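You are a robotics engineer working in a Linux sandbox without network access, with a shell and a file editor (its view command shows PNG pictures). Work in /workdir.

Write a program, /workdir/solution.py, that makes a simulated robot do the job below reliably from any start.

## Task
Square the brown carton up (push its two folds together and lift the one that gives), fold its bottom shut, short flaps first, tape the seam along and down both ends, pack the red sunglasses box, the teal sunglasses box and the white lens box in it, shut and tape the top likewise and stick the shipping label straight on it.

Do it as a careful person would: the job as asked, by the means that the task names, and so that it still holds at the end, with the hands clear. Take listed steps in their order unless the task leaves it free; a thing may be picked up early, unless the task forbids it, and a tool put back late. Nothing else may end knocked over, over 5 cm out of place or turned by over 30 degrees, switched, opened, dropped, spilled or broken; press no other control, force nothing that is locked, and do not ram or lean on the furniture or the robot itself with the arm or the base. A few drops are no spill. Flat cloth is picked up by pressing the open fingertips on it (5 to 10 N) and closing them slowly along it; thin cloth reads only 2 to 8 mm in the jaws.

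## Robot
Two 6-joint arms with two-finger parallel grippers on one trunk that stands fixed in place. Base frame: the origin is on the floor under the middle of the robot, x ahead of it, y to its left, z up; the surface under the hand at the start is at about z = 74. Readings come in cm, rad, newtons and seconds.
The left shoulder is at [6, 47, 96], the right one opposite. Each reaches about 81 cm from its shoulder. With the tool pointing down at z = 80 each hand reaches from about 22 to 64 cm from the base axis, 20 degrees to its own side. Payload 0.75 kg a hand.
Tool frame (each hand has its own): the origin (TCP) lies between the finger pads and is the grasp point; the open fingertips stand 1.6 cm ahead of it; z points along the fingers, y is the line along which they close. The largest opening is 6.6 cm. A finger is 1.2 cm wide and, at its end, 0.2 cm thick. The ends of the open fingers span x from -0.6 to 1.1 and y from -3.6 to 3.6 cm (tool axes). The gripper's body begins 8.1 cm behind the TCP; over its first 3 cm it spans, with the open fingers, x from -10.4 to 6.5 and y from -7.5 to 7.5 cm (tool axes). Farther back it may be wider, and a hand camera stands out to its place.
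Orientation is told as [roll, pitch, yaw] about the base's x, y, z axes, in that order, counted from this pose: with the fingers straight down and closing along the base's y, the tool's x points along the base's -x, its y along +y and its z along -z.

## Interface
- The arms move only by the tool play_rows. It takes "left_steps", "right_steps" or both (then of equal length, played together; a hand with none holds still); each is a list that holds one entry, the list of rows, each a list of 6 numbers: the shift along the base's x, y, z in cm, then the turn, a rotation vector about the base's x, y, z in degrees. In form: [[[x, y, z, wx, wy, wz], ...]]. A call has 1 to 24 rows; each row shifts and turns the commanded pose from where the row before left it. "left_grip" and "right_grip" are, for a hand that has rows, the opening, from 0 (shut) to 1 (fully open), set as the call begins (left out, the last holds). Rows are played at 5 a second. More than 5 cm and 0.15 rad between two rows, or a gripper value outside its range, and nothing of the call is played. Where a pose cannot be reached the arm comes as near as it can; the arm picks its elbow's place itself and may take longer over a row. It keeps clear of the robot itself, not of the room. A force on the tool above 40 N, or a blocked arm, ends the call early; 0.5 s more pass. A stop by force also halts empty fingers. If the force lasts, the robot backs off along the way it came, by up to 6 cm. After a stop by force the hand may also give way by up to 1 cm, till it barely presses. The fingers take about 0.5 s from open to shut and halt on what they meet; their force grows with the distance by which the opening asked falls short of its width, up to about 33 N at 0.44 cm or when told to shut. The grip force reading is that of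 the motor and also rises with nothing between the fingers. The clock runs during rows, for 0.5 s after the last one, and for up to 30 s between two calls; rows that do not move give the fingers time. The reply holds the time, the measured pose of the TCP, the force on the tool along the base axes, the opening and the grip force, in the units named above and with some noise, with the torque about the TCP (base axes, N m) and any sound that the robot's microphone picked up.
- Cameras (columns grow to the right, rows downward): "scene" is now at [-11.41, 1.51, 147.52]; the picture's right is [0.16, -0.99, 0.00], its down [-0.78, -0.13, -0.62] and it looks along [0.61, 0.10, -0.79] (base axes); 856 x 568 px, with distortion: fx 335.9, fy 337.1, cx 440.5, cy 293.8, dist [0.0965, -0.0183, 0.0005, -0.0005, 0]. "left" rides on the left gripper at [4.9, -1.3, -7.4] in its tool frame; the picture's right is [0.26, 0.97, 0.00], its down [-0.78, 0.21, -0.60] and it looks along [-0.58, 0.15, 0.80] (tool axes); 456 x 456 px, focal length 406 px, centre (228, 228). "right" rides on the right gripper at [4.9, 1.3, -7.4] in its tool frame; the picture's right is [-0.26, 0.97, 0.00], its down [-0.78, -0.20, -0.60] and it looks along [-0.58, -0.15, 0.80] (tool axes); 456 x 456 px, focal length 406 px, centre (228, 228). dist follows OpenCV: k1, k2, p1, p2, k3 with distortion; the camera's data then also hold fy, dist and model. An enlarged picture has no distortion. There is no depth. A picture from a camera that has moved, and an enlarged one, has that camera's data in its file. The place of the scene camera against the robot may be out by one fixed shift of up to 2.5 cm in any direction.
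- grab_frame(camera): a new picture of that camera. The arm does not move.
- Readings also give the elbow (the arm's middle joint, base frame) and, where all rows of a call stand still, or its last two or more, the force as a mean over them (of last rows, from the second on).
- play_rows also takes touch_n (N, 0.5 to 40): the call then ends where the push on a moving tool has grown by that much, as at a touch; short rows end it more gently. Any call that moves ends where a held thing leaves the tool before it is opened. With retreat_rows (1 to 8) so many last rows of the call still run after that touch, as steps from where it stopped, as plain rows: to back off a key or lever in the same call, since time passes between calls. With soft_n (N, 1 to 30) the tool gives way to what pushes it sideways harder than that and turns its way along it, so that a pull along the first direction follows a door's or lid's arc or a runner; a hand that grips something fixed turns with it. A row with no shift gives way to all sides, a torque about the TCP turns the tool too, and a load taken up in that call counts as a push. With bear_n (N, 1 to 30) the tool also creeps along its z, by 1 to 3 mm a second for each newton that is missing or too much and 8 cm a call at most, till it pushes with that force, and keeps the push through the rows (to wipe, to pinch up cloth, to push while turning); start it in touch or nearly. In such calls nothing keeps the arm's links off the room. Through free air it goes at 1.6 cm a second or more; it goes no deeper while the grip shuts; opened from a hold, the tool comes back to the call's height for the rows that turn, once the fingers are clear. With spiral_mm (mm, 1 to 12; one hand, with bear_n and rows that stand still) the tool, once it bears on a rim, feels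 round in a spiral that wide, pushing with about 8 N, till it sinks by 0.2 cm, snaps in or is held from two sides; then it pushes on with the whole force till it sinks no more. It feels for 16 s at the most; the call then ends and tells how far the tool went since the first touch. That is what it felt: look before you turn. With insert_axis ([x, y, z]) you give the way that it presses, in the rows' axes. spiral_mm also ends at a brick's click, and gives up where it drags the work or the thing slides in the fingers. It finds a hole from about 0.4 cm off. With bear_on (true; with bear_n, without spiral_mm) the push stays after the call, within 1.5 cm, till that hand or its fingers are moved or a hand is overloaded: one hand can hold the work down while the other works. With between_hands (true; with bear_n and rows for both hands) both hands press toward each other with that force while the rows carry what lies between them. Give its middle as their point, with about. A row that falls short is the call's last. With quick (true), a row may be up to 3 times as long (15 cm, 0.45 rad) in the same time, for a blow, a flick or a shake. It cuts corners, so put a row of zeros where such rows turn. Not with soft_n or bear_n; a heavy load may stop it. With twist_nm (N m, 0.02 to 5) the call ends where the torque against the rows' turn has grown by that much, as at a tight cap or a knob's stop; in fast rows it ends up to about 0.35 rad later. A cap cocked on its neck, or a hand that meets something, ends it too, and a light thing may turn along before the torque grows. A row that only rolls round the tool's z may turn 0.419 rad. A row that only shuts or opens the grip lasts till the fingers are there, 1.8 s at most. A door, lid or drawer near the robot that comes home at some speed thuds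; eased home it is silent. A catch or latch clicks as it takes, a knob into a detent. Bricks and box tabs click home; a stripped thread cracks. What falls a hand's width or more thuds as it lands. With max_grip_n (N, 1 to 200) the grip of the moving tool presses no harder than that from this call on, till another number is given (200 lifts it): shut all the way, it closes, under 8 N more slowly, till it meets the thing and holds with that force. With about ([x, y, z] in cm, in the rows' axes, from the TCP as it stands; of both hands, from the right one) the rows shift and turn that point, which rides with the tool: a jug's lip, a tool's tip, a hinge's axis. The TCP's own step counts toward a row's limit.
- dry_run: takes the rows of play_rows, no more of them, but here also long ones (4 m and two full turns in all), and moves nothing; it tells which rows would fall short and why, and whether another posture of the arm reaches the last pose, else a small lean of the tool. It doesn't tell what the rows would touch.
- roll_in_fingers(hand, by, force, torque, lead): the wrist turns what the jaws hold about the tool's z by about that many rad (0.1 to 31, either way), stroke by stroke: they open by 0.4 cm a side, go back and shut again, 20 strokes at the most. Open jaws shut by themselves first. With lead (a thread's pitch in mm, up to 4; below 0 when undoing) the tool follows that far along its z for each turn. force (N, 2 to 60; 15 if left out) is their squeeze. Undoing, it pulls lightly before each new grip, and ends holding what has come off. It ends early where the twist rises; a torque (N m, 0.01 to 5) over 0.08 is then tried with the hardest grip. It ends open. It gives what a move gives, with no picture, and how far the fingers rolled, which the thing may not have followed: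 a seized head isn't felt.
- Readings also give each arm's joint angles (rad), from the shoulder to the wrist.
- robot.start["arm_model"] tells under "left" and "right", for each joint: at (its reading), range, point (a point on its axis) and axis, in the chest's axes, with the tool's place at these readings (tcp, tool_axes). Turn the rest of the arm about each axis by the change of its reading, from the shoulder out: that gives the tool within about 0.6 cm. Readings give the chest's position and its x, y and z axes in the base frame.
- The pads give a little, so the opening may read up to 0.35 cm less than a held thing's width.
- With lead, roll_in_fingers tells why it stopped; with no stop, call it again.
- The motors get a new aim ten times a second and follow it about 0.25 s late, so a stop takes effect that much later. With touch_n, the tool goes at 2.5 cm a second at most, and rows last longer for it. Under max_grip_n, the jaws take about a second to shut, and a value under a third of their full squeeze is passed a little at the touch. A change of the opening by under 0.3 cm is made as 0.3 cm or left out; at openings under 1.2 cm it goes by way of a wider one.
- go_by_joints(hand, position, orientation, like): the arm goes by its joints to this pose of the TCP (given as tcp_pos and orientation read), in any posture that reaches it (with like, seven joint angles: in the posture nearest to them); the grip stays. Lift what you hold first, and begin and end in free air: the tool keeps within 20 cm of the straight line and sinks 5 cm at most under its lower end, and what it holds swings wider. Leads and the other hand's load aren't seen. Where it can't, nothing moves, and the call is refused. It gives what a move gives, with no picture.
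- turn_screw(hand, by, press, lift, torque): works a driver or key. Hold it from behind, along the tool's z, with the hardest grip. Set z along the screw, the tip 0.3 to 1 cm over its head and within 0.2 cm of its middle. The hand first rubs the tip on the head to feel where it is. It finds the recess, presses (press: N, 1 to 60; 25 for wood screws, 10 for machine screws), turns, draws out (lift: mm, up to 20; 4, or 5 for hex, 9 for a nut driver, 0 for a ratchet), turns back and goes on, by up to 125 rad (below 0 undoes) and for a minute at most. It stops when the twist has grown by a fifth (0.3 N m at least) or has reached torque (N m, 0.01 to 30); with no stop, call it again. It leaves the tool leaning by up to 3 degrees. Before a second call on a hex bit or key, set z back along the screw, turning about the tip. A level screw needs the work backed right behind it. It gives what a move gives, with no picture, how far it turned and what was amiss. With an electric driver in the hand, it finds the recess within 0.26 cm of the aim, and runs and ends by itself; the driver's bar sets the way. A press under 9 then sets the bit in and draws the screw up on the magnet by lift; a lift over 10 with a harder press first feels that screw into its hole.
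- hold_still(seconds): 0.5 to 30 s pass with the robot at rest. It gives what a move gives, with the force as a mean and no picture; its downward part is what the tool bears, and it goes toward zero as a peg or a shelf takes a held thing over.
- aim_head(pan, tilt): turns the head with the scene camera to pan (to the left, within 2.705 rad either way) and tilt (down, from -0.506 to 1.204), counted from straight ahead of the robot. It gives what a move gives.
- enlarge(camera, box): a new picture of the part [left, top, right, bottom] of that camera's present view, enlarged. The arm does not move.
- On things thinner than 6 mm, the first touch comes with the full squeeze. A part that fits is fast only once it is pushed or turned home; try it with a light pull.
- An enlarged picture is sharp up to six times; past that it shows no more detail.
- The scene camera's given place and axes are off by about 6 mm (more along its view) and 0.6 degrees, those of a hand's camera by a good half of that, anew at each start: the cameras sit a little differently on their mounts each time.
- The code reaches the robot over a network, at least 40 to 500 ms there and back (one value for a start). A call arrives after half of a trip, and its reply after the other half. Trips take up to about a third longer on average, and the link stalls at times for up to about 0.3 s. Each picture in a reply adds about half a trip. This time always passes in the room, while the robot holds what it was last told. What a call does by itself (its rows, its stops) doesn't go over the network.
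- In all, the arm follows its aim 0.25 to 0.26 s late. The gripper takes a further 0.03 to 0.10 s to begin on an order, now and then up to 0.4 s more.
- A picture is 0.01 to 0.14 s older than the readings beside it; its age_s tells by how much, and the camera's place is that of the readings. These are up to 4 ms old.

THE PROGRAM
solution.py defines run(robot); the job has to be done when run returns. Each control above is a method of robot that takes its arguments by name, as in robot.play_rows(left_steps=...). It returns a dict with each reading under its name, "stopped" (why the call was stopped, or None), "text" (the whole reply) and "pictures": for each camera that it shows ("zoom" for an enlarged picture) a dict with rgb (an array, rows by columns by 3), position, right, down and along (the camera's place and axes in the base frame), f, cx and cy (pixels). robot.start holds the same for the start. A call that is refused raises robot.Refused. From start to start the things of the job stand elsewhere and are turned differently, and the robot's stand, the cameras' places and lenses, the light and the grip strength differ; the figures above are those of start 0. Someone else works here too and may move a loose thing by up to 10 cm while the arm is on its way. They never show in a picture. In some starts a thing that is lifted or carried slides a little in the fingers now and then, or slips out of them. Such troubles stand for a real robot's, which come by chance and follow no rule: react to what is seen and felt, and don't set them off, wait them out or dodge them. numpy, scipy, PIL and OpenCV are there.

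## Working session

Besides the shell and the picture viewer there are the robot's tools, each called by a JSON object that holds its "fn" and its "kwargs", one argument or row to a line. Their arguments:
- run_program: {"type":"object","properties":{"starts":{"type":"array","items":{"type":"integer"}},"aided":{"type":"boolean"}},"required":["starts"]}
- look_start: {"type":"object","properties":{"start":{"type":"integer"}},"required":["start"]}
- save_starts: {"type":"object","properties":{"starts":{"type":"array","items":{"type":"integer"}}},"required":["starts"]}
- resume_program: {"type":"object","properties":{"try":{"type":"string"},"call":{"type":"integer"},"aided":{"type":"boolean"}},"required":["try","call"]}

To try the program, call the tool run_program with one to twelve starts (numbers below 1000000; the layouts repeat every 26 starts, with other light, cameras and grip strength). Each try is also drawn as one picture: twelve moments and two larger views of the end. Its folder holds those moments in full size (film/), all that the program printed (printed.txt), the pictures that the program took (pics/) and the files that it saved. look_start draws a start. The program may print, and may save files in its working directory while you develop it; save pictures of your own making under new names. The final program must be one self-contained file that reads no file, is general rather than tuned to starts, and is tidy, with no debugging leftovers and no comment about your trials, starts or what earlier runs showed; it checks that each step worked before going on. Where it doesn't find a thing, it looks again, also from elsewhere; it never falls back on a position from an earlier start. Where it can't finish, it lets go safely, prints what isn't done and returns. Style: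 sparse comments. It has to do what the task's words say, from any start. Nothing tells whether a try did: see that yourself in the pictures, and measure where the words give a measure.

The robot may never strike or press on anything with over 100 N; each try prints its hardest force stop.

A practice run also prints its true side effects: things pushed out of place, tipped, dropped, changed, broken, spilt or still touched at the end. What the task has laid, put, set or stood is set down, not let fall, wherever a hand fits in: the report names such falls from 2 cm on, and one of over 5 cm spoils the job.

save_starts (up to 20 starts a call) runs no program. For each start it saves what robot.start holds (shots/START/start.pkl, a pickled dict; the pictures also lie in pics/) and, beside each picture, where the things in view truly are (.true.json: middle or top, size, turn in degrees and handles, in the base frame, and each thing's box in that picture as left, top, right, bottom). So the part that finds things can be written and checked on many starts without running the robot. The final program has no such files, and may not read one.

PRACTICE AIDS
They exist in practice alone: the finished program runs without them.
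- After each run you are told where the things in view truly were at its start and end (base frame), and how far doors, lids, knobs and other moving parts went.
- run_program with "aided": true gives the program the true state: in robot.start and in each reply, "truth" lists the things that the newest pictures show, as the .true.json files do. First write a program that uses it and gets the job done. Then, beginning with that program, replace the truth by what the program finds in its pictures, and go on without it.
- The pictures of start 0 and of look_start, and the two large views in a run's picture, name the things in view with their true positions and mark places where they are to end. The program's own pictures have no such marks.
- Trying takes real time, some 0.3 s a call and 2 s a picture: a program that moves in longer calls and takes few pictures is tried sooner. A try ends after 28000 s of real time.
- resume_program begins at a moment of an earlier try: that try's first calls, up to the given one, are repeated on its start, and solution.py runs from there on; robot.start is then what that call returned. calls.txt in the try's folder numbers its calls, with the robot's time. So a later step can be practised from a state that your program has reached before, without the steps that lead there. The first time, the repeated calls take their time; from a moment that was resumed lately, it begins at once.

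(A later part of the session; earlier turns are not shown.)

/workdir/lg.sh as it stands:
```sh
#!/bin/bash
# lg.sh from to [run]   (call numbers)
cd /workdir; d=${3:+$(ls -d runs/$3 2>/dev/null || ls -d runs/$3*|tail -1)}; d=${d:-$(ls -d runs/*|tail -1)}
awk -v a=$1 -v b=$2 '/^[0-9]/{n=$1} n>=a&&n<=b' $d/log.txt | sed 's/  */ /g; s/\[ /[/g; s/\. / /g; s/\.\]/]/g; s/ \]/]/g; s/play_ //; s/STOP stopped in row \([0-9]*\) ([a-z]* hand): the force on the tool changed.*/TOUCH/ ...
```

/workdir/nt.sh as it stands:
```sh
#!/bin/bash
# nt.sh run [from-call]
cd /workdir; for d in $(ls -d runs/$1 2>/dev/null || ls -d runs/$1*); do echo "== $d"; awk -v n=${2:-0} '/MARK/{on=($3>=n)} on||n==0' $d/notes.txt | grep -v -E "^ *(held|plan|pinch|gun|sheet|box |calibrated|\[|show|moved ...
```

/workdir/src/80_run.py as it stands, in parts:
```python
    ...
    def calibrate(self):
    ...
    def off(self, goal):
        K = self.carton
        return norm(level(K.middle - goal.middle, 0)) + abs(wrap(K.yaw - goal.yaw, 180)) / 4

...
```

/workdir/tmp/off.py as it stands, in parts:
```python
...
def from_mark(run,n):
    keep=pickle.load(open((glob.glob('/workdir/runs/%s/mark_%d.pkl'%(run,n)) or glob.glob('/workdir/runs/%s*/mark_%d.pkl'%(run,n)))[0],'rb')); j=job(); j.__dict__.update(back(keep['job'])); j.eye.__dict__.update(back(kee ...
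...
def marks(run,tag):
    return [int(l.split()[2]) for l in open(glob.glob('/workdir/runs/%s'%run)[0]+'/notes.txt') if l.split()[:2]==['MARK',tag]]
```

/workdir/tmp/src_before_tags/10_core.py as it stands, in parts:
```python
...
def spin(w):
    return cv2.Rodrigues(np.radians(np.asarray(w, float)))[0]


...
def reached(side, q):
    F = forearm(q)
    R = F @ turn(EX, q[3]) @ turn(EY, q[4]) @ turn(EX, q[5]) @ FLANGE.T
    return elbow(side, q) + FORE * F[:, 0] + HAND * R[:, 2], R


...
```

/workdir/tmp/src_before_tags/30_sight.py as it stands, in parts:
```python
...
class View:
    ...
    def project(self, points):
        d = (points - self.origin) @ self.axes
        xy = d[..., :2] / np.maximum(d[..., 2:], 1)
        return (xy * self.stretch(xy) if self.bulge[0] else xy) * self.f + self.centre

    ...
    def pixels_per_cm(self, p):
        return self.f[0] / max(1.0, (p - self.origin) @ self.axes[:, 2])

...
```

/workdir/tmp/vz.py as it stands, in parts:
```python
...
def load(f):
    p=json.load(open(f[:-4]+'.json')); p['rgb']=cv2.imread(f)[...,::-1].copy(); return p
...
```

```bash
cd /workdir && sed -n 287,470p src/50_job.py
```

```text
        if place:
            self.parked.add(name)
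            self.packing_place = place
        self.rest(side)

    def pack(self, name, lane):
        """Lays a long box beside a long wall (lane 1 or -1) at the left end, or the short one (lane 0) at the right end.

        The hand only fits the middle of the carton, so the long boxes go in tilted."""
        K, rig, item = self.carton, self.rig, self.items[name]
        a = K.a * (1 if K.a[1] < 0 else -1)
        way, side = (-a, lane * np.cross(EZ, a)) if lane else (a, np.cross(EZ, a))
        tilt, half = 21 * abs(lane), item.size / 2
        floor = level(K.middle, TABLE + 2 * K.BOARD + half[2] * cos(tilt) + half[1] * sin(tilt)) + 10.9 * sin(tilt) * side
        far, low = K.LONG - half[0], 1.5 if lane else 5.5
        stations = [(2 if lane else 0, 20.5), (far - 2, low), (far + 0.5, low), (far + 0.5, 0)]
        inner = K.blocks() + [block(level(K.middle - 4 * a, TABLE), K.axes, (16, 17, 10))] * (lane == 0)
        options = []
        for (cost, grasp), flip in product(item.grasps(), (0, 180)):
            A = turn(np.cross(side, EZ), tilt) @ turn(EZ, azimuth(a) + flip)
            inside = [(floor + d * way + z * EZ + A @ grasp[0], A @ grasp[1]) for d, z in stations]
            room = min(clearance(arm_balls("left", *pose, OPEN), inner) for pose in between([shifted(pose, -0.5 * way) for pose in inside]))
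            if room > -0.8 and merit("left", [item.held(grasp, 7), item.held(grasp)], self.around(name), OPEN, floor=0.3) > 0.3:
                options.append((cost / 2 - 3 * min(room, 0.8), inside, grasp))
        path, grasp = self.plan("left", options, self.around(name, "carton"), OPEN)
        self.take(name, "left", grasp)
        self.enter("left", path)
        self.lowered.add(name)
        rig.move({"left": path[1]}, speed=6)
        rig.settle("left", path[1][0])
        rig.nudge("left", 2.5 * way, speed=3)
        self.eye.show("inside")
        for dodge in (0, 1.2, -2.4):
            if dodge:
                rig.nudge("left", 2 * EZ + dodge * side)
            down = path[3][0][2] - 1.5 - rig.pose("left")[0][2]
            rig.touch("left", down * EZ + 0.8 * way)
            note("set down", (rig.pose("left")[0] - path[3][0]) @ np.c_[way, side, EZ])
            if rig.pose("left")[0][2] < path[3][0][2] + 1.3:
                break
        rig.grip("left", OPEN)
        rig.load["left"] = NO_LOAD
        rig.move({"left": [shifted(rig.aim["left"], 6 * EZ), shifted(path[0], 1 * EZ)]}, speed=8)

    # ------------------------------------------------------------ the flat carton

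    def flat_spot(self):
        """The nearest place for the flat carton from which it can be opened and taken up."""
        K, fixed, spots = self.carton, self.around("carton", *BOXES), []
        hands = np.array([(x, y, 1) for x in (-31, -27, -23, 23, 26, 28) for y in (-5.5, -2.5, 0.5)])
        for dx, dy, twist in product(range(-8, 17, 2), range(-4, 17, 2), range(-10, 36, 5)):
            way = [Item(K.middle + t * vec(dx, dy, 0), K.yaw + t * twist, FLAT) for t in (0.5, 1)]
            goal, moved = way[1], np.hypot(dx, dy) + abs(twist) / 4
            swept, grasps = np.vstack([w.outline() for w in way]), goal.centre + hands @ goal.axes.T
            room, elbowroom = (min(distance(points, b).min() for b in fixed) for points in (swept, grasps))
            lacks = vec(np.interp(goal.yaw, [-105, -65], [49.5, 40]) - goal.centre[0], norm(level(goal.at(-20.5, -2.5, 0) - SHOULDER["left"], 0)) - 69,
                        1 - elbowroom, (abs(goal.yaw + 82) - 25) / 4)
            cost = np.maximum(lacks, 0).sum() * 3
            if moved:
                cost += 1.5 + moved / 8 + np.clip(lacks + 2, 0, 2).sum() / 2 + 3 * max(0, 2 - room) + 6 * (room < 0.5)
            spots.append((cost, moved > 0, goal))
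        return min(spots, key=lambda s: s[0])[1:]

    def work_zone(self):
        W = self.station(TABLE)
        return block(W.middle + EY, W.axes, (31, 27, 20))

    def make_room(self, goal):
        """Moves one box that lies in the way or out of reach, and tells whether there was one."""
        K = self.carton
        zones = [goal.block(2), block(goal.at(-27, -2.5, 0), goal.axes, (14, 15, 20)), self.work_zone()]
        if norm(level(goal.centre - K.middle, 0)) > 1:
            zones.append(Item((K.middle + goal.centre) / 2, (K.yaw + goal.yaw) / 2, FLAT).block(2))
        for name in sorted(BOXES, key=lambda n: -self.items[n].centre[1]):
            item = self.items[name]
            now, later = (min(distance(item.outline(), b).min() for b in these) < -0.7 for these in (zones, [footprint(self.packing_place)]))
            if now or later or name not in self.parked and (self.hidden(item, self.packing_place) or not self.handy(name, item, 0.6)):
                try:
                    self.park(name, zones)
                    return True
                except NoPlan:
                    if now or later and not self.give_way(name, [name]):
                        raise

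    def shift_flat(self, goal):
        """Drags the flat carton along the table under the open fingertips of both hands."""
        K, rig = self.carton, self.rig
        flat, Q = Item(K.middle, K.yaw, FLAT), turn(EZ, goal.yaw - K.yaw)

        def options(side):
            for y, yaw, lean, roll in product((0, -8), range(-60, 61, 30), (0, 15, 30, 45), (0, 180)):
                R = leaning(azimuth(K.middle - SHOULDER[side]) + yaw, lean, roll)
                start, end = (place.at(-16.5 if side == "left" else 10, y, 0.4) for place in (flat, goal))
                yield lean / 50 + abs(yaw) / 300 - y / 16, [tip(start + 7 * EZ, R), tip(start, R), tip(end, Q @ R), tip(end + 7 * EZ, Q @ R)]

        plan = self.pair(options, self.around("carton"), 6.0)
        paths = {s: plan[s][0] for s in SIDES}
        self.approach(paths, 6.0)
        rig.move({s: shifted(paths[s][1], 1.5 * EZ) for s in SIDES}, speed=8)
        for s in SIDES:
            rig.touch(s, -4 * EZ)
        lag = {s: rig.pose(s)[0] - paths[s][1][0] - 1.4 * EZ for s in SIDES}
        rig.move({s: shifted(paths[s][2], lag[s]) for s in SIDES}, speed=5, turning=12)
        rig.move({s: shifted(rig.aim[s], level(paths[s][2][0] + lag[s] - rig.pose(s)[0], 0)) for s in SIDES}, speed=3)
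        rig.move({s: shifted(rig.aim[s], 7 * EZ) for s in SIDES})

    def open_up(self):
        """Pushes the folds together and lifts the right one. The height of that push has to be right within millimetres."""
        K, rig = self.carton, self.rig
        a, foot = K.a, K.foot + 2.5 * K.up
        stop, start, crease = foot - 13.2 * a, foot + 31.4 * a, foot + 12 * a + 0.4 * EZ
        upright = Carton.lying(K.foot - a, K.yaw, 84).blocks()
        options = []
        for yaw, lean, roll in product(range(-60, 61, 20), (18, 25, 32, 39, 46), range(0, 360, 15)):
            R = leaning(K.yaw + yaw, lean, roll)
            cost = 6 * max(0, abs(slope(R, a) + 0.15) - 0.08) + 8 * max(0, leading(R, a) - 0.22) + abs(yaw) / 200
            for more in (0, 10, 20):
                late = tip(stop, turn(K.up, -more) @ R)
                if cost < 2.5 and clearance(arm_balls("left", *late), upright) > -0.3:
                    options.append((cost + more / 60, [tip(stop + 8 * EZ, R), tip(stop, R), late]))
                    break
        left = self.plan("left", options, self.around("carton"))

        def lifting(t):
            R = leaning(K.yaw + 180, np.interp(t, [15, 50, 80], [23, 45, 52]))
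            return tip(crease + np.interp(t, [10, 45], [14.3, 15.3]) * (cos(t) * a + sin(t) * EZ), R)

        R = lifting(0)[1]
        self.approach({"right": [tip(start + 9 * EZ, R), tip(start, R), lifting(50), lifting(85)], "left": left}, 0)
        rig.move({"left": shifted(left[1], 2 * EZ), "right": tip(start + 2.5 * EZ, R)}, speed=8)
        ground = [rig.touch(side, -5 * EZ) for side in SIDES]
        if any(p is None or abs(p[2] - TABLE) > 2 for p in ground):
            raise Trouble("no table beside the carton")
        self.eye.calibrate(*SIDES)
        if K.corner > 24:
            return rig.nudge("right", 6 * a + 10 * EZ, speed=8)
        floor, lift, heights = rig.tip("right")[2], 0.1, [0.33, 0.43, 0.25, 0.38]

        def lag():
            return (rig.pose("right")[0] - rig.aim["right"][0]) @ a

        def span():
            return norm(rig.tip("right") - rig.tip("left"))

        def gaping():
            return self.eye.carton(Carton.lying(K.foot, K.yaw, 25)).corner > 20

        for _ in range(14):
            ready = tip(level(start, floor + lift), R)
            rig.move({"right": [tip(level(start, floor - 0.8), R), ready]}, speed=2)
            rig.nudge("right", -6.3 * a, speed=3)
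            for _ in range(2):
                if K.corner <= 7 and lag() < 1.0 and rig.tip("right")[2] < floor + 0.5:
                    rig.nudge("right", -a, speed=3)
            pushed, above, blocked = rig.aim["right"], rig.tip("right")[2] - floor, lag() > 1.0
            note("push", round(above, 2), round(lag(), 2))
            if K.corner > 7 or blocked and -0.12 < above - heights[0] < 0.17:
                flat = span()
                rig.move({"right": [shifted(pushed, 4 * EZ), lifting(25), lifting(35)]}, speed=3)
                note("lift", round(lag(), 2), round(flat, 1), round(span() - flat, 2), rig.force("right"))
                if span() < flat - 0.7 and lag() > 0.25 or (K.corner > 7 or span() < flat - 0.7) and gaping():
                    break
                rig.move({"right": [shifted(lifting(25), 3 * a), shifted(ready, 3 * EZ)]}, speed=5)
                heights.append(heights.pop(0))
            elif not blocked:
                rig.move({"right": [shifted(pushed, 2 * EZ), shifted(ready, 2 * EZ)]}, speed=5)
            lift += np.clip(heights[0] - above, -0.6, 0.35)
            rig.move({"right": ready}, speed=3)
        else:
            return rig.move({side: shifted(rig.aim[side], 8 * EZ) for side in SIDES})
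        crease = crease + ((rig.tip("left") - crease) @ a + 24.2) * a
        late = shifted(left[2], rig.aim["left"][0] - left[1][0] + 0.4 * a)
        rig.move({"right": lifting(48)}, speed=5)
        rig.move({"right": lifting(60), "left": late}, speed=5)
        rig.move({"right": arc(lifting, 60, 86)}, speed=5)
        self.eye.show("opened")
        rig.wait(10)
        rig.move({"right": arc(lifting, 86, 24)}, speed=8)
        rig.move({"right": [shifted(lifting(14), 5 * a + EZ), shifted(lifting(14), 6 * a + 10 * EZ)]}, speed=8)
        self.carton = Carton.lying(K.foot, K.yaw, 24)
        self.done.append("open")

    def stand_up(self, goals):
        """Takes the lying carton by its upper flap and stands it on end at one of the goals. A thin tube is first raised against the left fingers."""
```

```bash
cd /workdir && W=140 ./lg.sh 310 324 110_start77; W=140 ./lg.sh 334 347 110_start77; W=120 ./lg.sh 120 133 110_start77;  grep -n "calib\|offset" runs/110_start77/notes.txt | head; python3 tmp/pp.py 2 760 110.77:307 110.77:110 110.77:212 110.77:322
```

```text
310 enlar {camera: scene} 
311 {right_grip: 0.0} R d[0 -0 -0] tip[27.5 -51.5 106.3] F[3 -2 2] g0.0 
312 R d[20.4 16.7 -23.2] tip[47 -34.4 82.9] F[-4 -2 1] g0.0 
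313 {left_grip: 0.0} L d[0 0 -0] tip[27.3 51.4 105.3] F[0 -1 -0] g0.0 
314 L d[4.3 -2.9 -0.2] tip[31.3 48.6 105] F[-3 0 -3] g0.0 
315 go_by {hand: left} L d[0 0 0] tip[53.5 44.9 119.6] F[-2 -2 -2] g0.0 
316 L d[-12.3 -34.7 -39.5] tip[39.8 10 79.7] F[1 1 1] g0.0 
317 enlar {camera: scene} 
318 L d[-0.1 0.4 -6.1] tip[39.8 10.1 74.2] F[-5 5 13] g0.0 R d[0.1 -0.1 -6.5] tip[47.6 -34.3 76.9] F[0 1 2] g0.0 
319 {touch_n: 7} L d[-0.2 0.4 -5.7] tip[39.9 10.1 74.2] F[-1 2 1] g0.0 TOUCH
320 {touch_n: 12} L d[-0.2 0.5 -6.8] tip[40 10 74.3] F[1 -3 4] g0.0 TOUCH
321 {touch_n: 7} R d[0.1 -0 -5.6] tip[47.6 -34.3 74.4] F[-1 0 3] g0.0 TOUCH
322 {touch_n: 12} R d[0.1 -0 -4.2] tip[47.6 -34.3 74.4] F[-1 -0 6] g0.0 TOUCH
323 {left_grip: 0.45} L d[0 -0 0] tip[40 9.5 75.1] F[-0 -5 5] g2.9 
324 {right_grip: 0.45} R d[0 -0 0] tip[47.4 -34.4 74.5] F[-5 -2 8] g2.9 
334 enlar {camera: scene} 
335 {right_grip: 0.0} R d[0 -0 -0] tip[27.5 -51.5 106.3] F[2 -1 1] g0.0 
336 R d[21.3 17 -23.2] tip[47.9 -34.3 83.1] F[-4 -2 1] g0.0 
337 {left_grip: 0.0} L d[0 0 -0] tip[27.3 51.4 105.1] F[1 0 -1] g0.0 
338 L d[4.3 -3 -0.2] tip[31.3 48.5 104.9] F[-2 -0 -1] g0.0 
339 go_by {hand: left} L d[0 0 0] tip[53.7 45.2 119.6] F[-2 -0 -2] g0.0 
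340 L d[-12.5 -34.9 -39.7] tip[39.7 10 79.7] F[-1 1 2] g0.0 
341 enlar {camera: scene} 
342 L d[-0.1 0.4 -6.1] tip[39.5 10.4 74.3] F[-8 8 16] g0.1 R d[0.1 -0 -6.5] tip[48.6 -34.1 77] F[1 0 1] g0.0 
343 {touch_n: 7} L d[-0.2 0.4 -5.7] tip[39.6 10.4 74.3] F[1 -2 4] g0.0 TOUCH
344 {touch_n: 12} L d[-0.2 0.5 -6.8] tip[39.7 10.2 74.3] F[0 -1 3] g0.0 TOUCH
345 {touch_n: 7} R d[0.1 -0 -5.6] tip[48.8 -34 74.5] F[-0 1 5] g0.0 TOUCH
346 {touch_n: 12} R d[0.1 -0 -4.2] tip[48.8 -34 74.5] F[-0 -1 4] g0.0 TOUCH
347 {left_grip: 0.45} L d[0 -0 0] tip[39.8 9.7 75.1] F[0 -5 4] g2.9 
120 enlar {camera: scene} 
121 enlar {camera: scene} 
122 {left_grip: 1.0} L d[0 0 -0] tip[27.3 51.4 105.1] F[0 1 -0] g6.6 
123 L d[14.8 -19.9 -24.5] tip[41.3 32 80.9] F[-2 1 2] g6.6 
124 L d[-0.1 0.1 -1.5] tip[41.7 31.8 79.5] F[1 0 1] g6.6 
125 L d[0.3 -0.2 -0] tip[41.9 31.8 79.1] F[-2 1 1] g6.6 
126 {touch_n: 9} L d[-0.2 0.2 -5.2] tip[42 31.6 78.4] F[-1 0 8] g6.6 TOUCH
127 {touch_n: 14} L d[-0.2 0.2 -5.5] tip[43 30.7 78] F[2 -1 5] g6.6 TOUCH
128 {touch_n: 14} L d[-0.2 0.2 -5.2] tip[43.4 30.6 77.4] F[-1 1 7] g6.6 TOUCH
129 {touch_n: 14} L d[-0.2 0.2 -4.6] tip[44 30.3 77.4] F[0 0 6] g6.6 TOUCH
130 enlar {camera: scene} 
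131 L d[0.3 -0.3 8] tip[43.7 30.3 84.2] F[0 0 -3] g6.6 
132 {left_grip: 1.0} L d[0 -0 0] tip[43.8 30.3 84.2] F[-0 1 -2] g6.6 
133 {right_grip: 0.45} R d[0 -0 -0] tip[27.4 -51.5 106.2] F[0 -1 -1] g3.0 
1:   MARK calibrate 0 t=0
2:   calibrated [ 1.62  1.57  0.52 -0.48  0.72  0.24 -2.15 -3.51  0.55  4.09 -1.86  0.36 -0.68  1.39  0.1  -1.23  0.9   0.1 ] 22 0.09 [-0.17 -0.04]
15:   calibrated [ 1.17  1.55  0.57 -0.37  0.27  0.36 -1.75 -3.09  0.51  3.49 -1.52  0.43 -0.27  0.55  0.12 -1.26  0.74  0.11] 22 0.1 [-0.04 -0.36]
```

```bash
cd /workdir && sed -n 1,130p src/80_run.py
```

```text
    # ------------------------------------------------------------ the steps: each looks, does what is missing and tells when all is done

    def showings(self, side, view):
        """Varied poses in which the shut fingertips stand out against the table, in an order that is quick to go through."""
        dice, found = np.random.default_rng(0), []
        blocks = self.around() + [block((50, 0, TABLE), np.eye(3), (70, 200, 19))]
        dark = ndimage.maximum_filter(blur(view.colour("black"), 1), int(7 * view.pixels_per_cm(vec(40, 0, TABLE))))
        for _ in range(4000):
            p = dice.uniform((24, -60, 86), (50, 25, 102))
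            ray, z = unit(p - view.origin), leaning(dice.uniform(-180, 180), dice.uniform(10, 90))[:, 2]
            behind = view.on_plane(view.project(p), TABLE)
            if abs(z @ ray) > cos(45) or view.at(dark, p) > 0.7 or behind[0] > self.near + 46 or not 4 < self.edge - behind[1] < 116:
                continue
            for pose in (tip(p, tool(z, k * np.cross(z, ray))) for k in (1, -1)):
                balls, q = arm_balls(side, *pose)[6:], postures(side, *pose)[0][0]
                d = balls[:, :3] - p
                hiding = (d @ ray < 0) & (np.linalg.norm(np.cross(d, ray), axis=1) < balls[:, 3] + 2.5)
                if not hiding.any() and margin(side, [pose], q)[0] > 20 and merit(side, [pose], blocks, floor=1.5) > 1.5:
                    found.append((q[3], pose))
                    break
            if len(found) == 14:
                break
        return [pose for _, pose in sorted(found, key=lambda f: f[0])], blocks

    def calibrate(self):
        rig = self.rig
        rig.state = rig.robot.aim_head(pan=0.0, tilt=0.9)
        self.rest()
        self.near, self.edge = self.eye.table()
        view = self.eye.scene()
        for side in SIDES:
            poses, blocks = self.showings(side, view)
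            for pose in poses:
                try:
                    rig.travel(side, [pose], blocks, 0)
                except NoWay:
                    continue
                self.eye.fingertips(side)
            self.rest(side)
        if min(sum(s[0] == side for s in self.eye.sightings) for side in SIDES) < 5:
            raise Trouble("the fingertips aren't to be seen")
        self.eye.calibrate()
        self.near, self.edge = self.eye.table()
        self.packing_place = next(self.packing_places())
        return True

    def feel_table(self, side, about):
        """Touches a free place on the table, which tells how far along the camera's view the fingertips truly are."""
        rig, things, options = self.rig, self.around(), []
        for x, y in product(np.arange(max(self.near + 5, 26), 56, 3), np.arange(self.edge - 5, self.edge - 116, -3)):
            p = vec(x, y, TABLE)
            room = min(distance(p + EZ, b) for b in things)
            for roll in (0, 90, 180, 270) if room > 3.5 else ():
                R = leaning(azimuth(p - SHOULDER[side]), 10, roll)
                options.append((norm(level(p - about, 0)) / 15 + max(0, 6 - room) / 2, [tip(p + 10 * EZ, R), tip(p, R)]))
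        path = self.plan(side, options, things)
        self.enter(side, path, 0)
        rig.move({side: shifted(path[1], 3.5 * EZ)}, speed=8)
        p = rig.touch(side, -6.5 * EZ)
        note("table", side, p)
        if p is not None and abs(p[2] - TABLE) < 2.5:
            self.eye.calibrate(side)
        rig.nudge(side, 8 * EZ)
        self.rest(side)

    def look(self):
        self.rest()
        mishaps = [Carton.lying(PLACE, -90, 90 if self.taped else 20, self.taped > 0), self.station(ON_BOTTOM if self.taped else ON_FLAPS)]
        self.carton = self.eye.carton(self.carton or Carton.lying(PLACE, -90, 2), self.seen + mishaps[:1 + len(self.seen)])
        self.seen = [self.carton]
        return self.carton

    def off(self, goal):
        K = self.carton
        return norm(level(K.middle - goal.middle, 0)) + abs(wrap(K.yaw - goal.yaw, 180)) / 4

    def toward(self, goal, share):
        K = self.carton
        return Carton(K.middle + share * (goal.middle - K.middle), heading(K.yaw + share * wrap(goal.yaw - K.yaw, 180)))

    def move_tube(self, goal):
        self.done.append("square")
        first_of(self.square, [(self.toward(goal, share),) for share in (1, 0.88, 0.7, 0.4, 0)])

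    def prepare(self):
        self.look()
        self.find_gun()
        self.find_label()
        self.find_boxes()
        if "feel" not in self.done:
            self.done.append("feel")
            self.feel_table("left", np.mean([self.items[name].centre for name in BOXES], axis=0))
            return self.feel_table("right", self.items["gun"].at(-10, 6, 0))
        elsewhere, goal = self.flat_spot()
        if self.make_room(goal):
            return False
        if not elsewhere or self.done.count("drag") > 3:
            return True
        self.done.append("drag")
        self.shift_flat(goal)

    def stand(self):
        K = self.look()
        if K.up[2] > 0.5:
            return True
        if K.corner < 65:
            self.open_up()
            self.carton = K = self.eye.carton(self.carton)
        if K.corner >= 26 - 5 * min(3, self.done.count("open")):
            x = max(38, self.near + 13)
            self.stand_up([Carton(vec(x, y, ON_FLAPS), heading(yaw), corner=45) for y, yaw in ((-5, -62), (-7, -50), (-2, -76), (-5, -76))])

    def shut(self):
        K = self.look()
        goal, cramped, self.cramped = self.station(K.middle[2]), self.cramped, False
        short, long = ([K.flaps[kind, k] for k in (-1, 1)] for kind in ("short", "long"))
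        if K.lies:
            self.turn_over() if self.taped else self.stand()
        elif max(short) < 20 and (abs(K.corner - 90) > 4 or self.off(goal) > 3.5 - 2 * cramped and self.done.count("square") < 4):
            self.move_tube(goal)
        elif self.off(goal) > 7 - 5 * cramped:
            self.shift(goal)
        elif min(short) < 22:
            self.fold()
        elif min(short) < 66 and max(long) < 25 and self.done.count("tuck") < 2:
            self.tuck(134 if K.middle[2] == ON_FLAPS else 127)
        elif min(long) < 25 and "press" not in self.done:
            self.bend_long([k for k in (-1, 1) if K.flaps["long", k] < 25], max(long) < 25)
        elif self.done.count("press") < 1 + (min(long) < 42):
```

View /workdir/tmp/m.png

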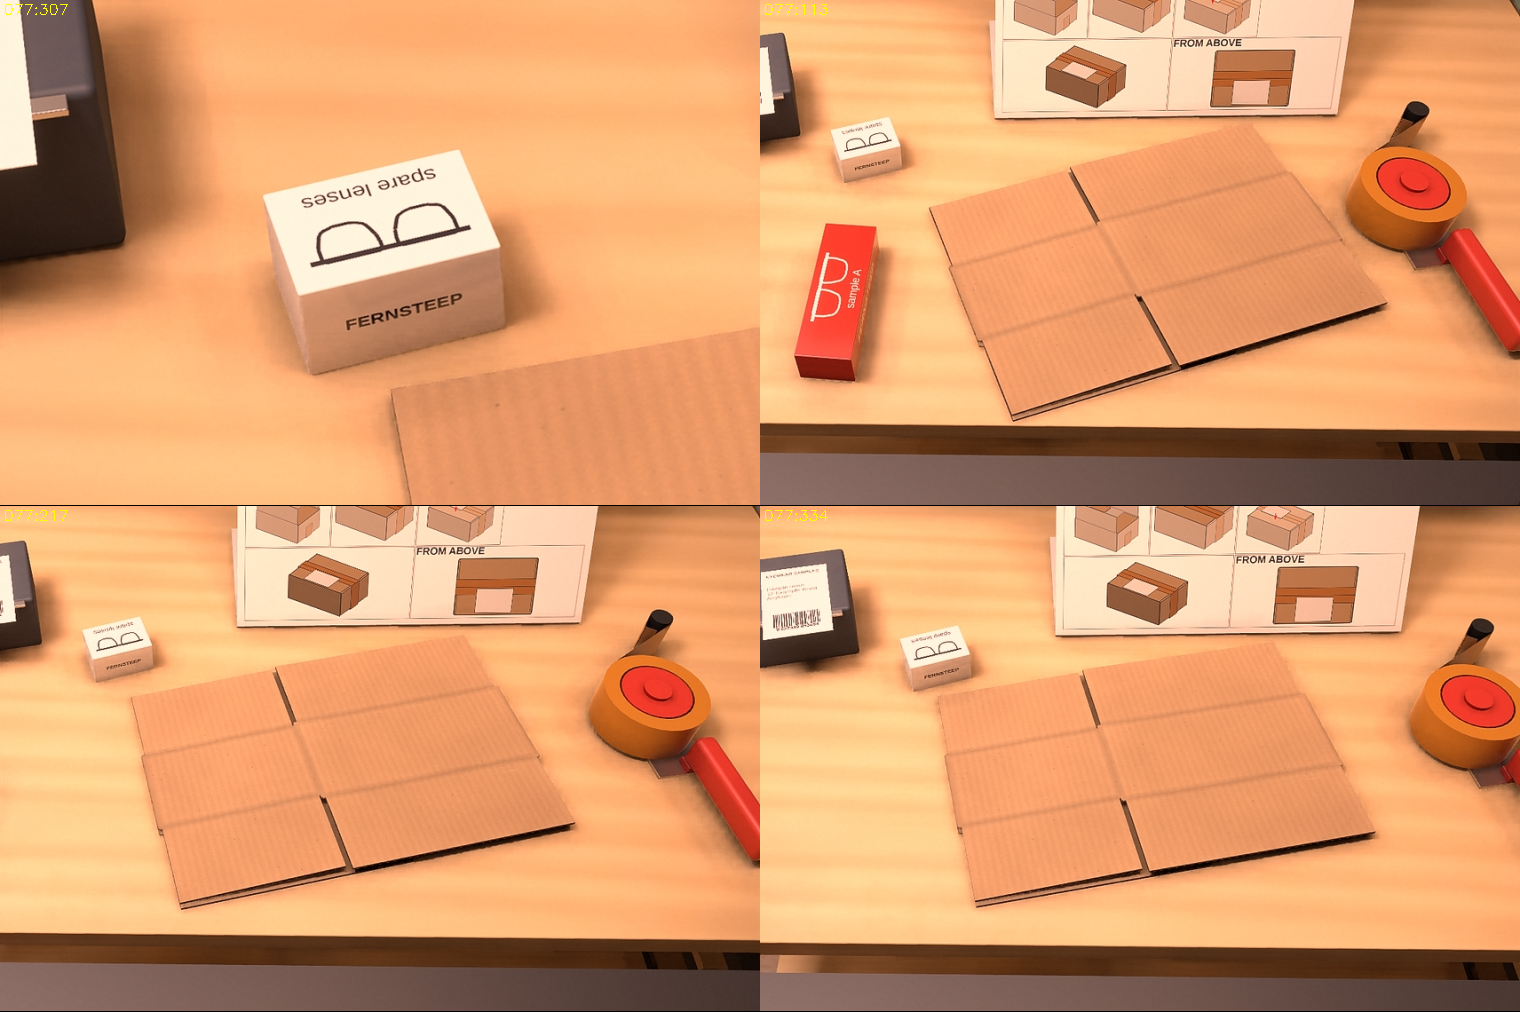

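```bash
cd /workdir && sed -n 1,125p src/40_eye.py; grep -h "table left\|table right" runs/10[5-9]_*/notes.txt runs/110_*/notes.txt | awk '{print $2,$NF}' | tr -d ']' | sort -k1,1 -k2,2n | awk '{a[$1]=a[$1]" "$2} END{for(k in a) print k, a[k]}'
```

```text
def blobs(mask, least):
    """The pixels (column, row) of each patch, the largest first."""
    count, labels, stats, _ = cv2.connectedComponentsWithStats(mask.astype(np.uint8))
    order = sorted(range(1, count), key=lambda i: -stats[i, 4])
    return [np.argwhere(labels == i)[:, ::-1] for i in order[:6] if stats[i, 4] >= least]


def opened(mask, pixels):
    return cv2.morphologyEx(mask.astype(np.uint8), cv2.MORPH_OPEN, np.ones((int(pixels) | 1,) * 2, np.uint8)) > 0


def filled(pixels):
    """The middle of a patch's hull."""
    m = cv2.moments(cv2.convexHull(pixels.astype(np.int32)))
    return vec(m["m10"], m["m01"]) / max(m["m00"], 1)


class Eye:
    def __init__(self, rig):
        self.rig, self.correction, self.frame = rig, np.zeros(6), None
        self.sightings, self.touches = [], []

    # ------------------------------------------------------------ pictures

    def scene(self):
        self.frame = self.rig.robot.grab_frame(camera="scene")["pictures"]["scene"]
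        return View(self.frame, self.correction)

    def zoom(self, p, radius, scale=0.5):
        whole = View(self.frame, self.correction)
        half = np.minimum(radius * whole.pixels_per_cm(p) * vec(1.4, 1), whole.size / 2)
        middle = np.clip(whole.project(p), half, whole.size - half)
        box = [int(c) for c in np.r_[middle - half, middle + half]]
        return View(self.rig.robot.enlarge(camera="scene", box=box)["pictures"]["zoom"], self.correction, scale)

    def closer(self, view, p, radius):
        return self.zoom(p, radius) if view.whole else view

    def hand(self, side, scale=0.7):
        picture = self.rig.robot.grab_frame(camera=side)["pictures"][side]
        (p, R), (q, S) = self.rig.reading(side), self.rig.pose(side)
        at = vec(*picture["position"])
        return View(picture, np.r_[q + S @ R.T @ (at - p) - at, rotvec(S @ R.T)], scale)

    def arms(self, view):
        balls = np.vstack([self.rig.balls(side, tips=True) for side in SIDES])
        if view.origin[0] > 0:
            return ndimage.binary_dilation(view.colour("black") > 0.7, iterations=3)
        near = ndimage.binary_dilation(view.cover(balls + [0, 0, 0, 1.5]) & (view.colour("black") > 0.5), iterations=3)
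        return view.cover(balls - [0, 0, 0, 1]) | near

    # ------------------------------------------------------------ the scene camera's place

    def fingertips(self, side):
        """Notes where the foremost corner of the shut fingertips is seen, if it stands out."""
        rig = self.rig
        p, R = rig.tip(side), rig.pose(side)[1]
        view = self.zoom(p - R[:, 2], 7)
        cm, at = view.pixels_per_cm(p), view.project(p)
        way = unit(at - view.project(p - R[:, 2]))
        corner = vec(0.55 * np.sign((view.project(p + R[:, 0]) - at) @ way), 0, 1.6)
        for patch in blobs(opened(view.colour("black") > 0.5, 3), 4 * cm * cm):
            patch = patch[(np.abs((patch - at) @ (way[1], -way[0])) < 3.5 * cm) & ((patch - at) @ way > -5 * cm)]
            if len(patch) > cm * cm:
                along, across = patch @ way, patch @ (way[1], -way[0])
                end = patch[along > along.max() - 0.15 * cm].mean(0) + 0.14 * cm * way
                widths = [np.ptp(across[along > along.max() - d * cm]) / cm for d in (0.5, 1.5)]
                if widths[0] < 1.2 and 0.9 < widths[1] < 2.6 and norm(end - at) < 4.5 * cm:
                    self.sightings.append((side, rig.angles(side, rig.reading(side)), corner, end, view))
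                    return

    def calibrate(self, *touching):
        """Finds the joints' offsets and the scene camera's true place from the sightings, and from fingertips on the table."""
        self.touches += [(side, self.rig.angles(side, self.rig.reading(side))) for side in touching]

        def misses(x):
            found, offsets = [x / np.r_[[1.5] * 3, [0.4] * 3, [1.3] * 12]], dict(zip(SIDES, (x[6:12], x[12:])))
            for side, q, corner, pixel, view in self.sightings:
                p, R = reached(side, q + offsets[side])
                seen = view.project((p + R @ corner - view.origin - x[:3]) @ spin(x[3:6]) + view.origin)
                found.append((seen - pixel) / view.pixels_per_cm(p) / 0.15)
            for side, q in self.touches:
                p, R = reached(side, q + offsets[side])
                found.append([(p[2] + 1.6 * R[2, 2] - 0.55 * abs(R[2, 0]) - TABLE) / 0.2])
            return np.concatenate(found)

        x = least_squares(misses, np.zeros(18), loss="soft_l1", f_scale=1.5).x
        self.correction, self.rig.offsets = x[:6], dict(zip(SIDES, (x[6:12], x[12:])))
        note("calibrated", x, len(self.sightings), np.median(np.abs(0.15 * misses(x)[18:])).round(2), 0.2 * misses(x)[-2:])

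    # ------------------------------------------------------------ the table and what lies on it

    def table(self):
        """The table's near and left edge; the stand may hide the near one, so that is reckoned from the far one."""
        view = self.scene()
        xs, ys = np.arange(32, 106, 0.25), np.arange(-92, 58, 0.25)
        rows, columns, _ = view.index(np.stack(np.meshgrid(xs, ys, [TABLE], indexing="ij"), -1)[:, :, 0])
        log = np.log(blur(view.rgb, 0.7)[rows, columns] + 4)
        yellow = log[..., 1] - log[..., 2]

        def end(lines, places, least):
            step = np.median(np.clip(lines[:, :-4] - lines[:, 4:], -0.1, 0.1), axis=0) * (places[2:-2] > least)
            return places[2 + int(np.argmax(ndimage.gaussian_filter1d(step, 2)))]

        self.edge = end((yellow + 0.3 * log[..., 1])[xs < 84], ys, 22)
        self.near = end(yellow.T[(ys > self.edge - 26) & (ys < self.edge - 2)], xs, 80) - TABLE_DEPTH
        return self.near, self.edge

    def spots(self, view, likeness, z, size, avoid=(), within=None):
        """The places over the table, at this height, where a patch of about this size stands out most."""
        xs, ys = np.arange(self.near - 8, self.near + 48, 0.5), np.arange(self.edge - 124, self.edge + 4, 0.5)
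        places = np.stack(np.meshgrid(xs, ys, [z], indexing="ij"), -1)[:, :, 0]
        seen = view.at(likeness, places).astype(np.float32)
        for box in avoid:
            seen *= distance(places, box) > 0
        if within:
            seen *= distance(places, within) < 0
        peaks = blur(seen, 0.7 * size) - 0.7 * blur(seen, 2.2 * size)
        tops = np.argwhere((peaks == ndimage.maximum_filter(peaks, int(2 * size))) & (peaks > max(0.08, 0.4 * peaks.max())))
        return [places[i, j] for i, j in sorted(tops, key=lambda t: -peaks[tuple(t)])[:8]]

    def sheet(self, view, p, yaw):
        view = self.closer(view, p, 11)
left     74.08 74.09 74.14 74.18 74.22 74.24 74.31 74.37 74.43 74.44 74.45 74.45 74.46 74.47 74.49 74.52 74.54 74.56 74.57 74.61 74.64 74.68 74.69 74.73 74.76 74.79 74.81 74.81 74.87 74.88 74.97 75.11 75.11 75.16 75.46 75.54 77.07
right      74.03 74.06 74.07 74.08 74.09 74.11 74.14 74.14 74.14 74.15 74.15 74.17 74.18 74.18 74.21 74.21 74.21 74.21 74.21 74.22 74.23 74.24 74.24 74.25 74.25 74.26 74.28 74.28 74.31 74.32 74.33 74.34 74.34 74.36 74.36 74.37 74.37 74.37 74.38 74.38 74.42 74.45 74.47 74.47 74.48 74.52 74.55 74.58
```

```bash
cd /workdir && W=150 ./nt.sh 110_start78 600 | cut -c1-170 | head -50;  W=150 ./nt.sh 110_start73 600 | cut -c1-170 | tail -42
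```

```text
== runs/110_start78
@608 LOOK 611 z88 [37.4 -17 -45.8 89.6 90 90 90 90] | truth None None {}
 tape [1 1 1 1 1 1 1 1 1 1 1 1] [1 1 1] [0 1 1]
 TROUBLE 633 the tape gun isn't where it was
@638 LOOK 641 z88 [37.4 -17 -45.8 89.6 90 90 90 90] | truth None None {}
 tape [1 1 1 1 1 1 1 1 1 1 1 1] [1 1 1] [0 1 1]
 TROUBLE 662 the tape gun isn't where it was
@667 LOOK 670 z88 [37.4 -16.9 -45.8 89.6 90 90 90 90] | truth None None {}
 tape [1 1 1 1 1 1 1 1 1 1 1 1] [1 1 1] [0 1 1]
 TROUBLE 692 the tape gun isn't where it was
@697 LOOK 700 z88 [37.3 -17 -45.5 89.6 90 90 90 90] | truth None None {}
 tape [1 1 1 1 1 1 1 1 1 1 1 1] [1 1 1] [0 1 1]
 TROUBLE 721 the tape gun isn't where it was
@726 LOOK 729 z88 [37.4 -17.1 -46.2 89.6 90 90 90 90] | truth None None {}
 tape [1 1 1 1 1 1 1 1 1 1 1 1] [1 1 1] [0 1 1]
 TROUBLE 751 the tape gun isn't where it was
@756 LOOK 759 z88 [37.5 -17 -46 89.6 90 90 90 90] | truth None None {}
 tape [1 1 1 1 1 1 1 1 1 1 1 1] [1 1 1] [0 1 1]
 TROUBLE 781 the tape gun isn't where it was
== runs/110_start73
@730 LOOK 734 z88 [41.4 -15.5 -41.8 88.4 90 90 90 90] | truth None None {}
 tape [1 1 1 1 1 1 1 1 1 1 1 1] [1 1 1] [1 1 1]
@739 LOOK 743 z88 [41.5 -15.6 -41.2 88.4 90 90 90 90] | truth None None {}
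@745 LOOK 748 z88 [41.5 -15.6 -42.3 88.4 90 90 90 90] | truth None None {}
 pair 1.32
@772 LOOK 775 lies [45.6 -12.6 -45.9 90 0 0 0 0] | truth None None {}
 TROUBLE 775 the right arm finds no way to work there
@779 LOOK 782 lies [45.5 -12.3 -46.4 90 0 0 0 0] | truth None None {}
 TROUBLE 782 the right arm finds no way to work there
@786 LOOK 789 lies [45.6 -12.5 -46.4 90 0 0 0 0] | truth None None {}
 TROUBLE 789 the right arm finds no way to work there
@793 LOOK 796 lies [45.6 -12.6 -46.5 90 0 0 0 0] | truth None None {}
 TROUBLE 796 the right arm finds no way to work there
@800 LOOK 803 lies [45.6 -12.4 -46.4 90 0 0 0 0] | truth None None {}
 TROUBLE 803 the right arm finds no way to work there
@807 LOOK 810 lies [45.6 -12.4 -46.5 90 0 0 0 0] | truth None None {}
 TROUBLE 810 the right arm finds no way to work there
@814 LOOK 817 lies [45.5 -12.5 -47.1 90 0 0 0 0] | truth None None {}
 TROUBLE 817 the right arm finds no way to work there
```

```bash
cd /workdir && ls runs/110_start77 | tr '\n' ' '; cat > tmp/c1.py <<'E'
exec(open('/workdir/tmp/off.py').read())
import pickle
keep=pickle.load(open('/workdir/runs/110_start77/mark_%d.pkl'%marks('110_start77','prepare')[-1],'rb'))
print(keep['eye'].keys()); print(keep['eye']['correction']); print(len(keep['eye'].get('sightings',[])))
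E
python3 tmp/c1.py; cat dev/log.py | head -70
```

```text
calls.txt film film.png log.txt mark_0.pkl mark_110.pkl mark_136.pkl mark_165.pkl mark_188.pkl mark_212.pkl mark_240.pkl mark_270.pkl mark_294.pkl mark_307.pkl mark_331.pkl mark_355.pkl mark_379.pkl mark_403.pkl mark_427.pkl mark_451.pkl mark_85.pkl notes.txt pics printed.txt solution.py dict_keys(['correction', 'sightings', 'touches', 'edge', 'near'])
[ 1.2  1.6  0.6 -0.4  0.3  0.4]
22


np.set_printoptions(suppress=True, precision=2, linewidth=200, legacy="1.25")
TRUTH, NOTES = {}, open("notes.txt", "w")


def note(*a):
    print("  ", *a, file=NOTES, flush=True)


class Logged:
    """Writes every call to log.txt."""
    def __init__(self, robot):
        self.r, self.start, self.Refused, self.n, self.f, self.rig = robot, robot.start, robot.Refused, 0, open("log.txt", "w"), None

    def __getattr__(self, name):
        def call(**kw):
            s = getattr(self.r, name)(**kw)
            self.n += 1
            if "truth" in s:
                TRUTH.update({t["name"].replace("brown carton ", ""): dict(t, n=self.n) for t in s["truth"]})
            line = "%d %s %s" % (self.n, name[:5], {k: (round(v, 2) if isinstance(v, float) else v) for k, v in kw.items() if "steps" not in k and k not in ("position", "orientation", "like", "box")} or "")
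            for side in SIDES:
                if side + "_steps" in kw or kw.get("hand") == side or name == "hold_still":
                    R = Rotation.from_euler("xyz", s[side + "_orientation"]).as_matrix() @ DOWN
                    d = np.sum(kw.get(side + "_steps", [[[0] * 6]])[0], 0)
                    line += " %s d%s tip%s F%s g%.1f" % (side[0].upper(), np.round(d[:3], 1), np.round(vec(*s[side + "_tcp_pos"]) + 1.6 * R[:, 2], 1), np.round(s[side + "_wrist_force"]), s[side + "_finger_gap"])
            self.f.write(line + (" STOP " + str(s["stopped"]) if s.get("stopped") else "") + " " + str(s.get("sound", "") or "") + "\n")
            if "out of reach" in s.get("text", ""):
                self.f.write("   TEXT " + " ".join(l for l in s["text"].splitlines() if "reach" in l)[:600] + str([np.degrees(s[k + "_joint angles"]).round() for k in SIDES]) + "\n")
            self.f.flush()
            return s
        return call


def mark(j, tag):
    """A point to resume from."""
    import pickle
    if not isinstance(j.rig.robot, Logged):
        return
    def flat(o):
        return ("obj", type(o).__name__, {k: v for k, v in o.__dict__.items() if k != "rgb"}) if isinstance(o, (Item, Carton, View)) else {k: flat(v) for k, v in o.items()} if isinstance(o, dict) else type(o)(map(flat, o)) if type(o) in (tuple, list) else o
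    n = j.rig.robot.n + globals().get("BASE", 0)
    keep = {"job": flat({k: v for k, v in j.__dict__.items() if k not in ("rig", "eye")}), "order": j.rig.order, "offsets": j.rig.offsets, "lost": j.rig.lost, "load": j.rig.load, "n": n,
            "eye": flat({k: v for k, v in j.eye.__dict__.items() if k in ("correction", "near", "edge", "sightings", "touches")})}
    if keep["eye"].get("frame"): keep["eye"]["frame"] = dict(keep["eye"]["frame"], rgb=np.zeros((568, 856, 3), np.uint8)[:0])
    pickle.dump(keep, open("mark_%d.pkl" % n, "wb"))
    note("MARK", tag, n, "t=%.0f" % j.rig.state["clock"])
    j.rig.robot.f.write("MARK %s\n" % tag)


def resumed(robot):
    import pickle, base64
    global BASE
    def back(o):
        if isinstance(o, tuple) and len(o) == 3 and isinstance(o[0], str) and o[0] == "obj":
            x = object.__new__(globals()[o[1]]); x.__dict__.update(o[2]); return x
        return {k: back(v) for k, v in o.items()} if isinstance(o, dict) else type(o)(map(back, o)) if type(o) in (tuple, list) else o
    keep = pickle.loads(base64.b64decode(STATE))
    j = Job(Logged(robot))
    j.__dict__.update(back(keep["job"])); j.eye.__dict__.update(back(keep["eye"]))
    j.eye.scene()
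    j.rig.order, j.rig.offsets, j.rig.lost, BASE = keep["order"], keep["offsets"], keep["lost"], keep["n"]
    j.rig.load = keep.get("load", j.rig.load)
    return j




def show(self, tag, p=None, r=24):
```

```bash
cd /workdir && cat > tmp/c1.py <<'E'
exec(open('/workdir/tmp/off.py').read())
np.set_printoptions(precision=2)
def resid(run,show=True,touch=None):
    n=marks(run,'prepare')[-1]
    j=from_mark(run,n); e=j.eye
    if touch is not None: e.touches=[t for t in e.touches if t[0] in touch]
    e.calibrate(); x=np.r_[e.correction,j.rig.offsets['left'],j.rig.offsets['right']]
    print(run,x)
    for side,q,corner,pixel,view in e.sightings:
        p,R=reached(side,q+j.rig.offsets[side])
        seen=view.project((p+R@corner-view.origin-x[:3])@spin(x[3:6])+view.origin)
        p0,R0=reached(side,q); raw=view.project((p0+R0@corner-view.origin-x[:3])@spin(x[3:6])+view.origin)
        if show: print(side,q.round(),p.round(),((seen-pixel)/view.pixels_per_cm(p)),((raw-pixel)/view.pixels_per_cm(p)))
    return j
if __name__=='__main__':
    resid('110_start77')
E
python3 tmp/c1.py; W=140 ./lg.sh 86 110 110_start77 | grep -v enlar; grep -h calibrated runs/110_*/notes.txt | awk 'NR%1==0' | cut -c14-150 | awk '{print}' | grep -v XXX | head -0
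```

```text
110_start77 [ 1.17  1.55  0.57 -0.37  0.27  0.36 -1.75 -3.09  0.51  3.49 -1.52  0.43 -0.27  0.55  0.12 -1.26  0.74  0.11]
left [-47.  36.  92. -98.  64. -16.] [28. -5. 96.] [ 0.03 -0.07] [-0.49 -0.79]
left [-42.  40.  75. -82.  82. 147.] [ 30.  -3. 100.] [ 0.09 -0.22] [-0.38 -0.67]
left [-28.  23. 106. -73.  95. 150.] [27. 13. 99.] [-0.75  0.51] [-0.51 -0.39]
left [-37.  45.  77. -72.  82. 148.] [34.  1. 92.] [-0.1  -0.58] [-0.53 -0.74]
left [ -6.  23. 115. -65.  88. -14.] [35. 25. 93.] [-0.86  0.09] [-0.75 -0.55]
left [-37.  21.  93. -26.  44. -61.] [43. 10. 95.] [2.9  2.19] [2.57 3.54]
left [-59.  35.  49. -24.  98. 109.] [ 25.  -1. 104.] [ 0.01 -0.7 ] [-0.23  0.15]
left [-37.  34.  69.  -8.  91. 129.] [42. 16. 94.] [2.03 2.42] [1.93 3.95]
left [ -71.   -1.  136.  130.   38. -105.] [ 27.   9. 101.] [ 0.12 -0.06] [-0.56 -0.37]
right [ 31.  10. 109. -32. 106.  28.] [ 33. -43.  99.] [ 0.11 -0.05] [-0.41  0.11]
right [   2.   11.   92.   15.  107. -139.] [ 37. -41. 101.] [0.1  0.09] [-0.44 -0.29]
right [54. 19. 94. 17. 75. 63.] [ 25. -12.  91.] [-0.04 -0.14] [-0.63 -0.19]
right [  28.   19.   88.   18.   74. -126.] [ 42. -22.  94.] [-0.14  2.16] [-0.73  1.71]
right [ 38. -28. 157.  22.  22.  92.] [ 23. -30.  89.] [0.06 0.08] [-0.23 -0.36]
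right [  31.   19.   81.   31.  105. -124.] [ 33. -20. 102.] [-0.06  0.01] [-0.54 -0.27]
right [ 33.   9. 120.  40.  26.  55.] [ 40. -19.  89.] [ 0.06 -0.1 ] [-0.25 -0.73]
right [  20.   20.   91.   45.   71. -140.] [ 44. -20.  95.] [-0.1  -0.03] [-0.55 -0.71]
right [-68. -21. 148.  49.  93.  -3.] [ 23. -51.  98.] [-0.01  0.2 ] [ 0.1  -0.33]
right [   3.   34.   83.   56.   98. -153.] [ 45. -29.  94.] [-0.11 -0.07] [-0.52 -0.78]
right [  6.  14. 125.  72.  53.  10.] [ 41. -28.  89.] [ 0.   -0.04] [-0.16 -0.77]
right [ 28.  28. 106.  86.  37.  11.] [ 46. -12.  87.] [ 0.03 -0.2 ] [-0.17 -0.94]
right [-17.  20. 128.  88.  64. -14.] [ 45. -40.  88.] [-0.1  -0.03] [-0.02 -0.71]
86 L d[0.4 -0.5 -1] tip[27.2 51.4 106] F[-1 -0 -1] g0.0 
87 R d[0.2 0.7 0.6] tip[27.2 -51.6 107.3] F[1 -1 -2] g0.0 
89 grab_ {camera: scene} 
91 grab_ {camera: scene} 
93 grab_ {camera: scene} 
97 L d[21.9 -30.2 -24.3] tip[48.8 21.5 81.2] F[-2 2 0] g0.0 
98 L d[-0.2 0.3 -6.5] tip[48.9 21.6 75.3] F[2 -0 2] g0.0 
99 {touch_n: 7} L d[-0.3 0.3 -7.1] tip[48.8 21.6 74.2] F[-1 -0 0] g0.0 TOUCH
100 {touch_n: 12} L d[-0.3 0.3 -7] tip[48.9 21.6 74.2] F[-0 0 3] g0.0 TOUCH
101 L d[0.3 -0.4 8] tip[48.8 21.6 80.7] F[-0 1 -2] g0.0 
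102 L d[-21.9 30.2 23.3] tip[27.9 51.1 106.1] F[3 0 1] g0.0 
103 go_by {hand: left} L d[0 0 0] tip[27.3 51.4 105.3] F[0 1 2] g0.0 
104 R d[14.3 -6.1 -22] tip[42 -57.7 85.8] F[0 -0 2] g0.0 
105 R d[0.1 -0.1 -6.5] tip[42 -57.7 79.5] F[1 0 1] g0.0 
106 {touch_n: 7} R d[0.1 -0.1 -7.1] tip[42 -57.9 74.2] F[1 -1 4] g0.0 TOUCH
107 {touch_n: 12} R d[0.1 -0.1 -2.8] tip[42 -57.9 74.2] F[-3 1 9] g0.0 TOUCH
108 R d[-0.1 0.1 8] tip[41.4 -57.5 81.2] F[1 0 -2] g0.0 
109 R d[-14.4 6 24.5] tip[27.7 -51.7 106.3] F[1 -1 -2] g0.0 
110 go_by {hand: right} R d[0 0 0] tip[27.5 -51.5 106.3] F[3 -1 2] g0.0 
MARK prepare
```

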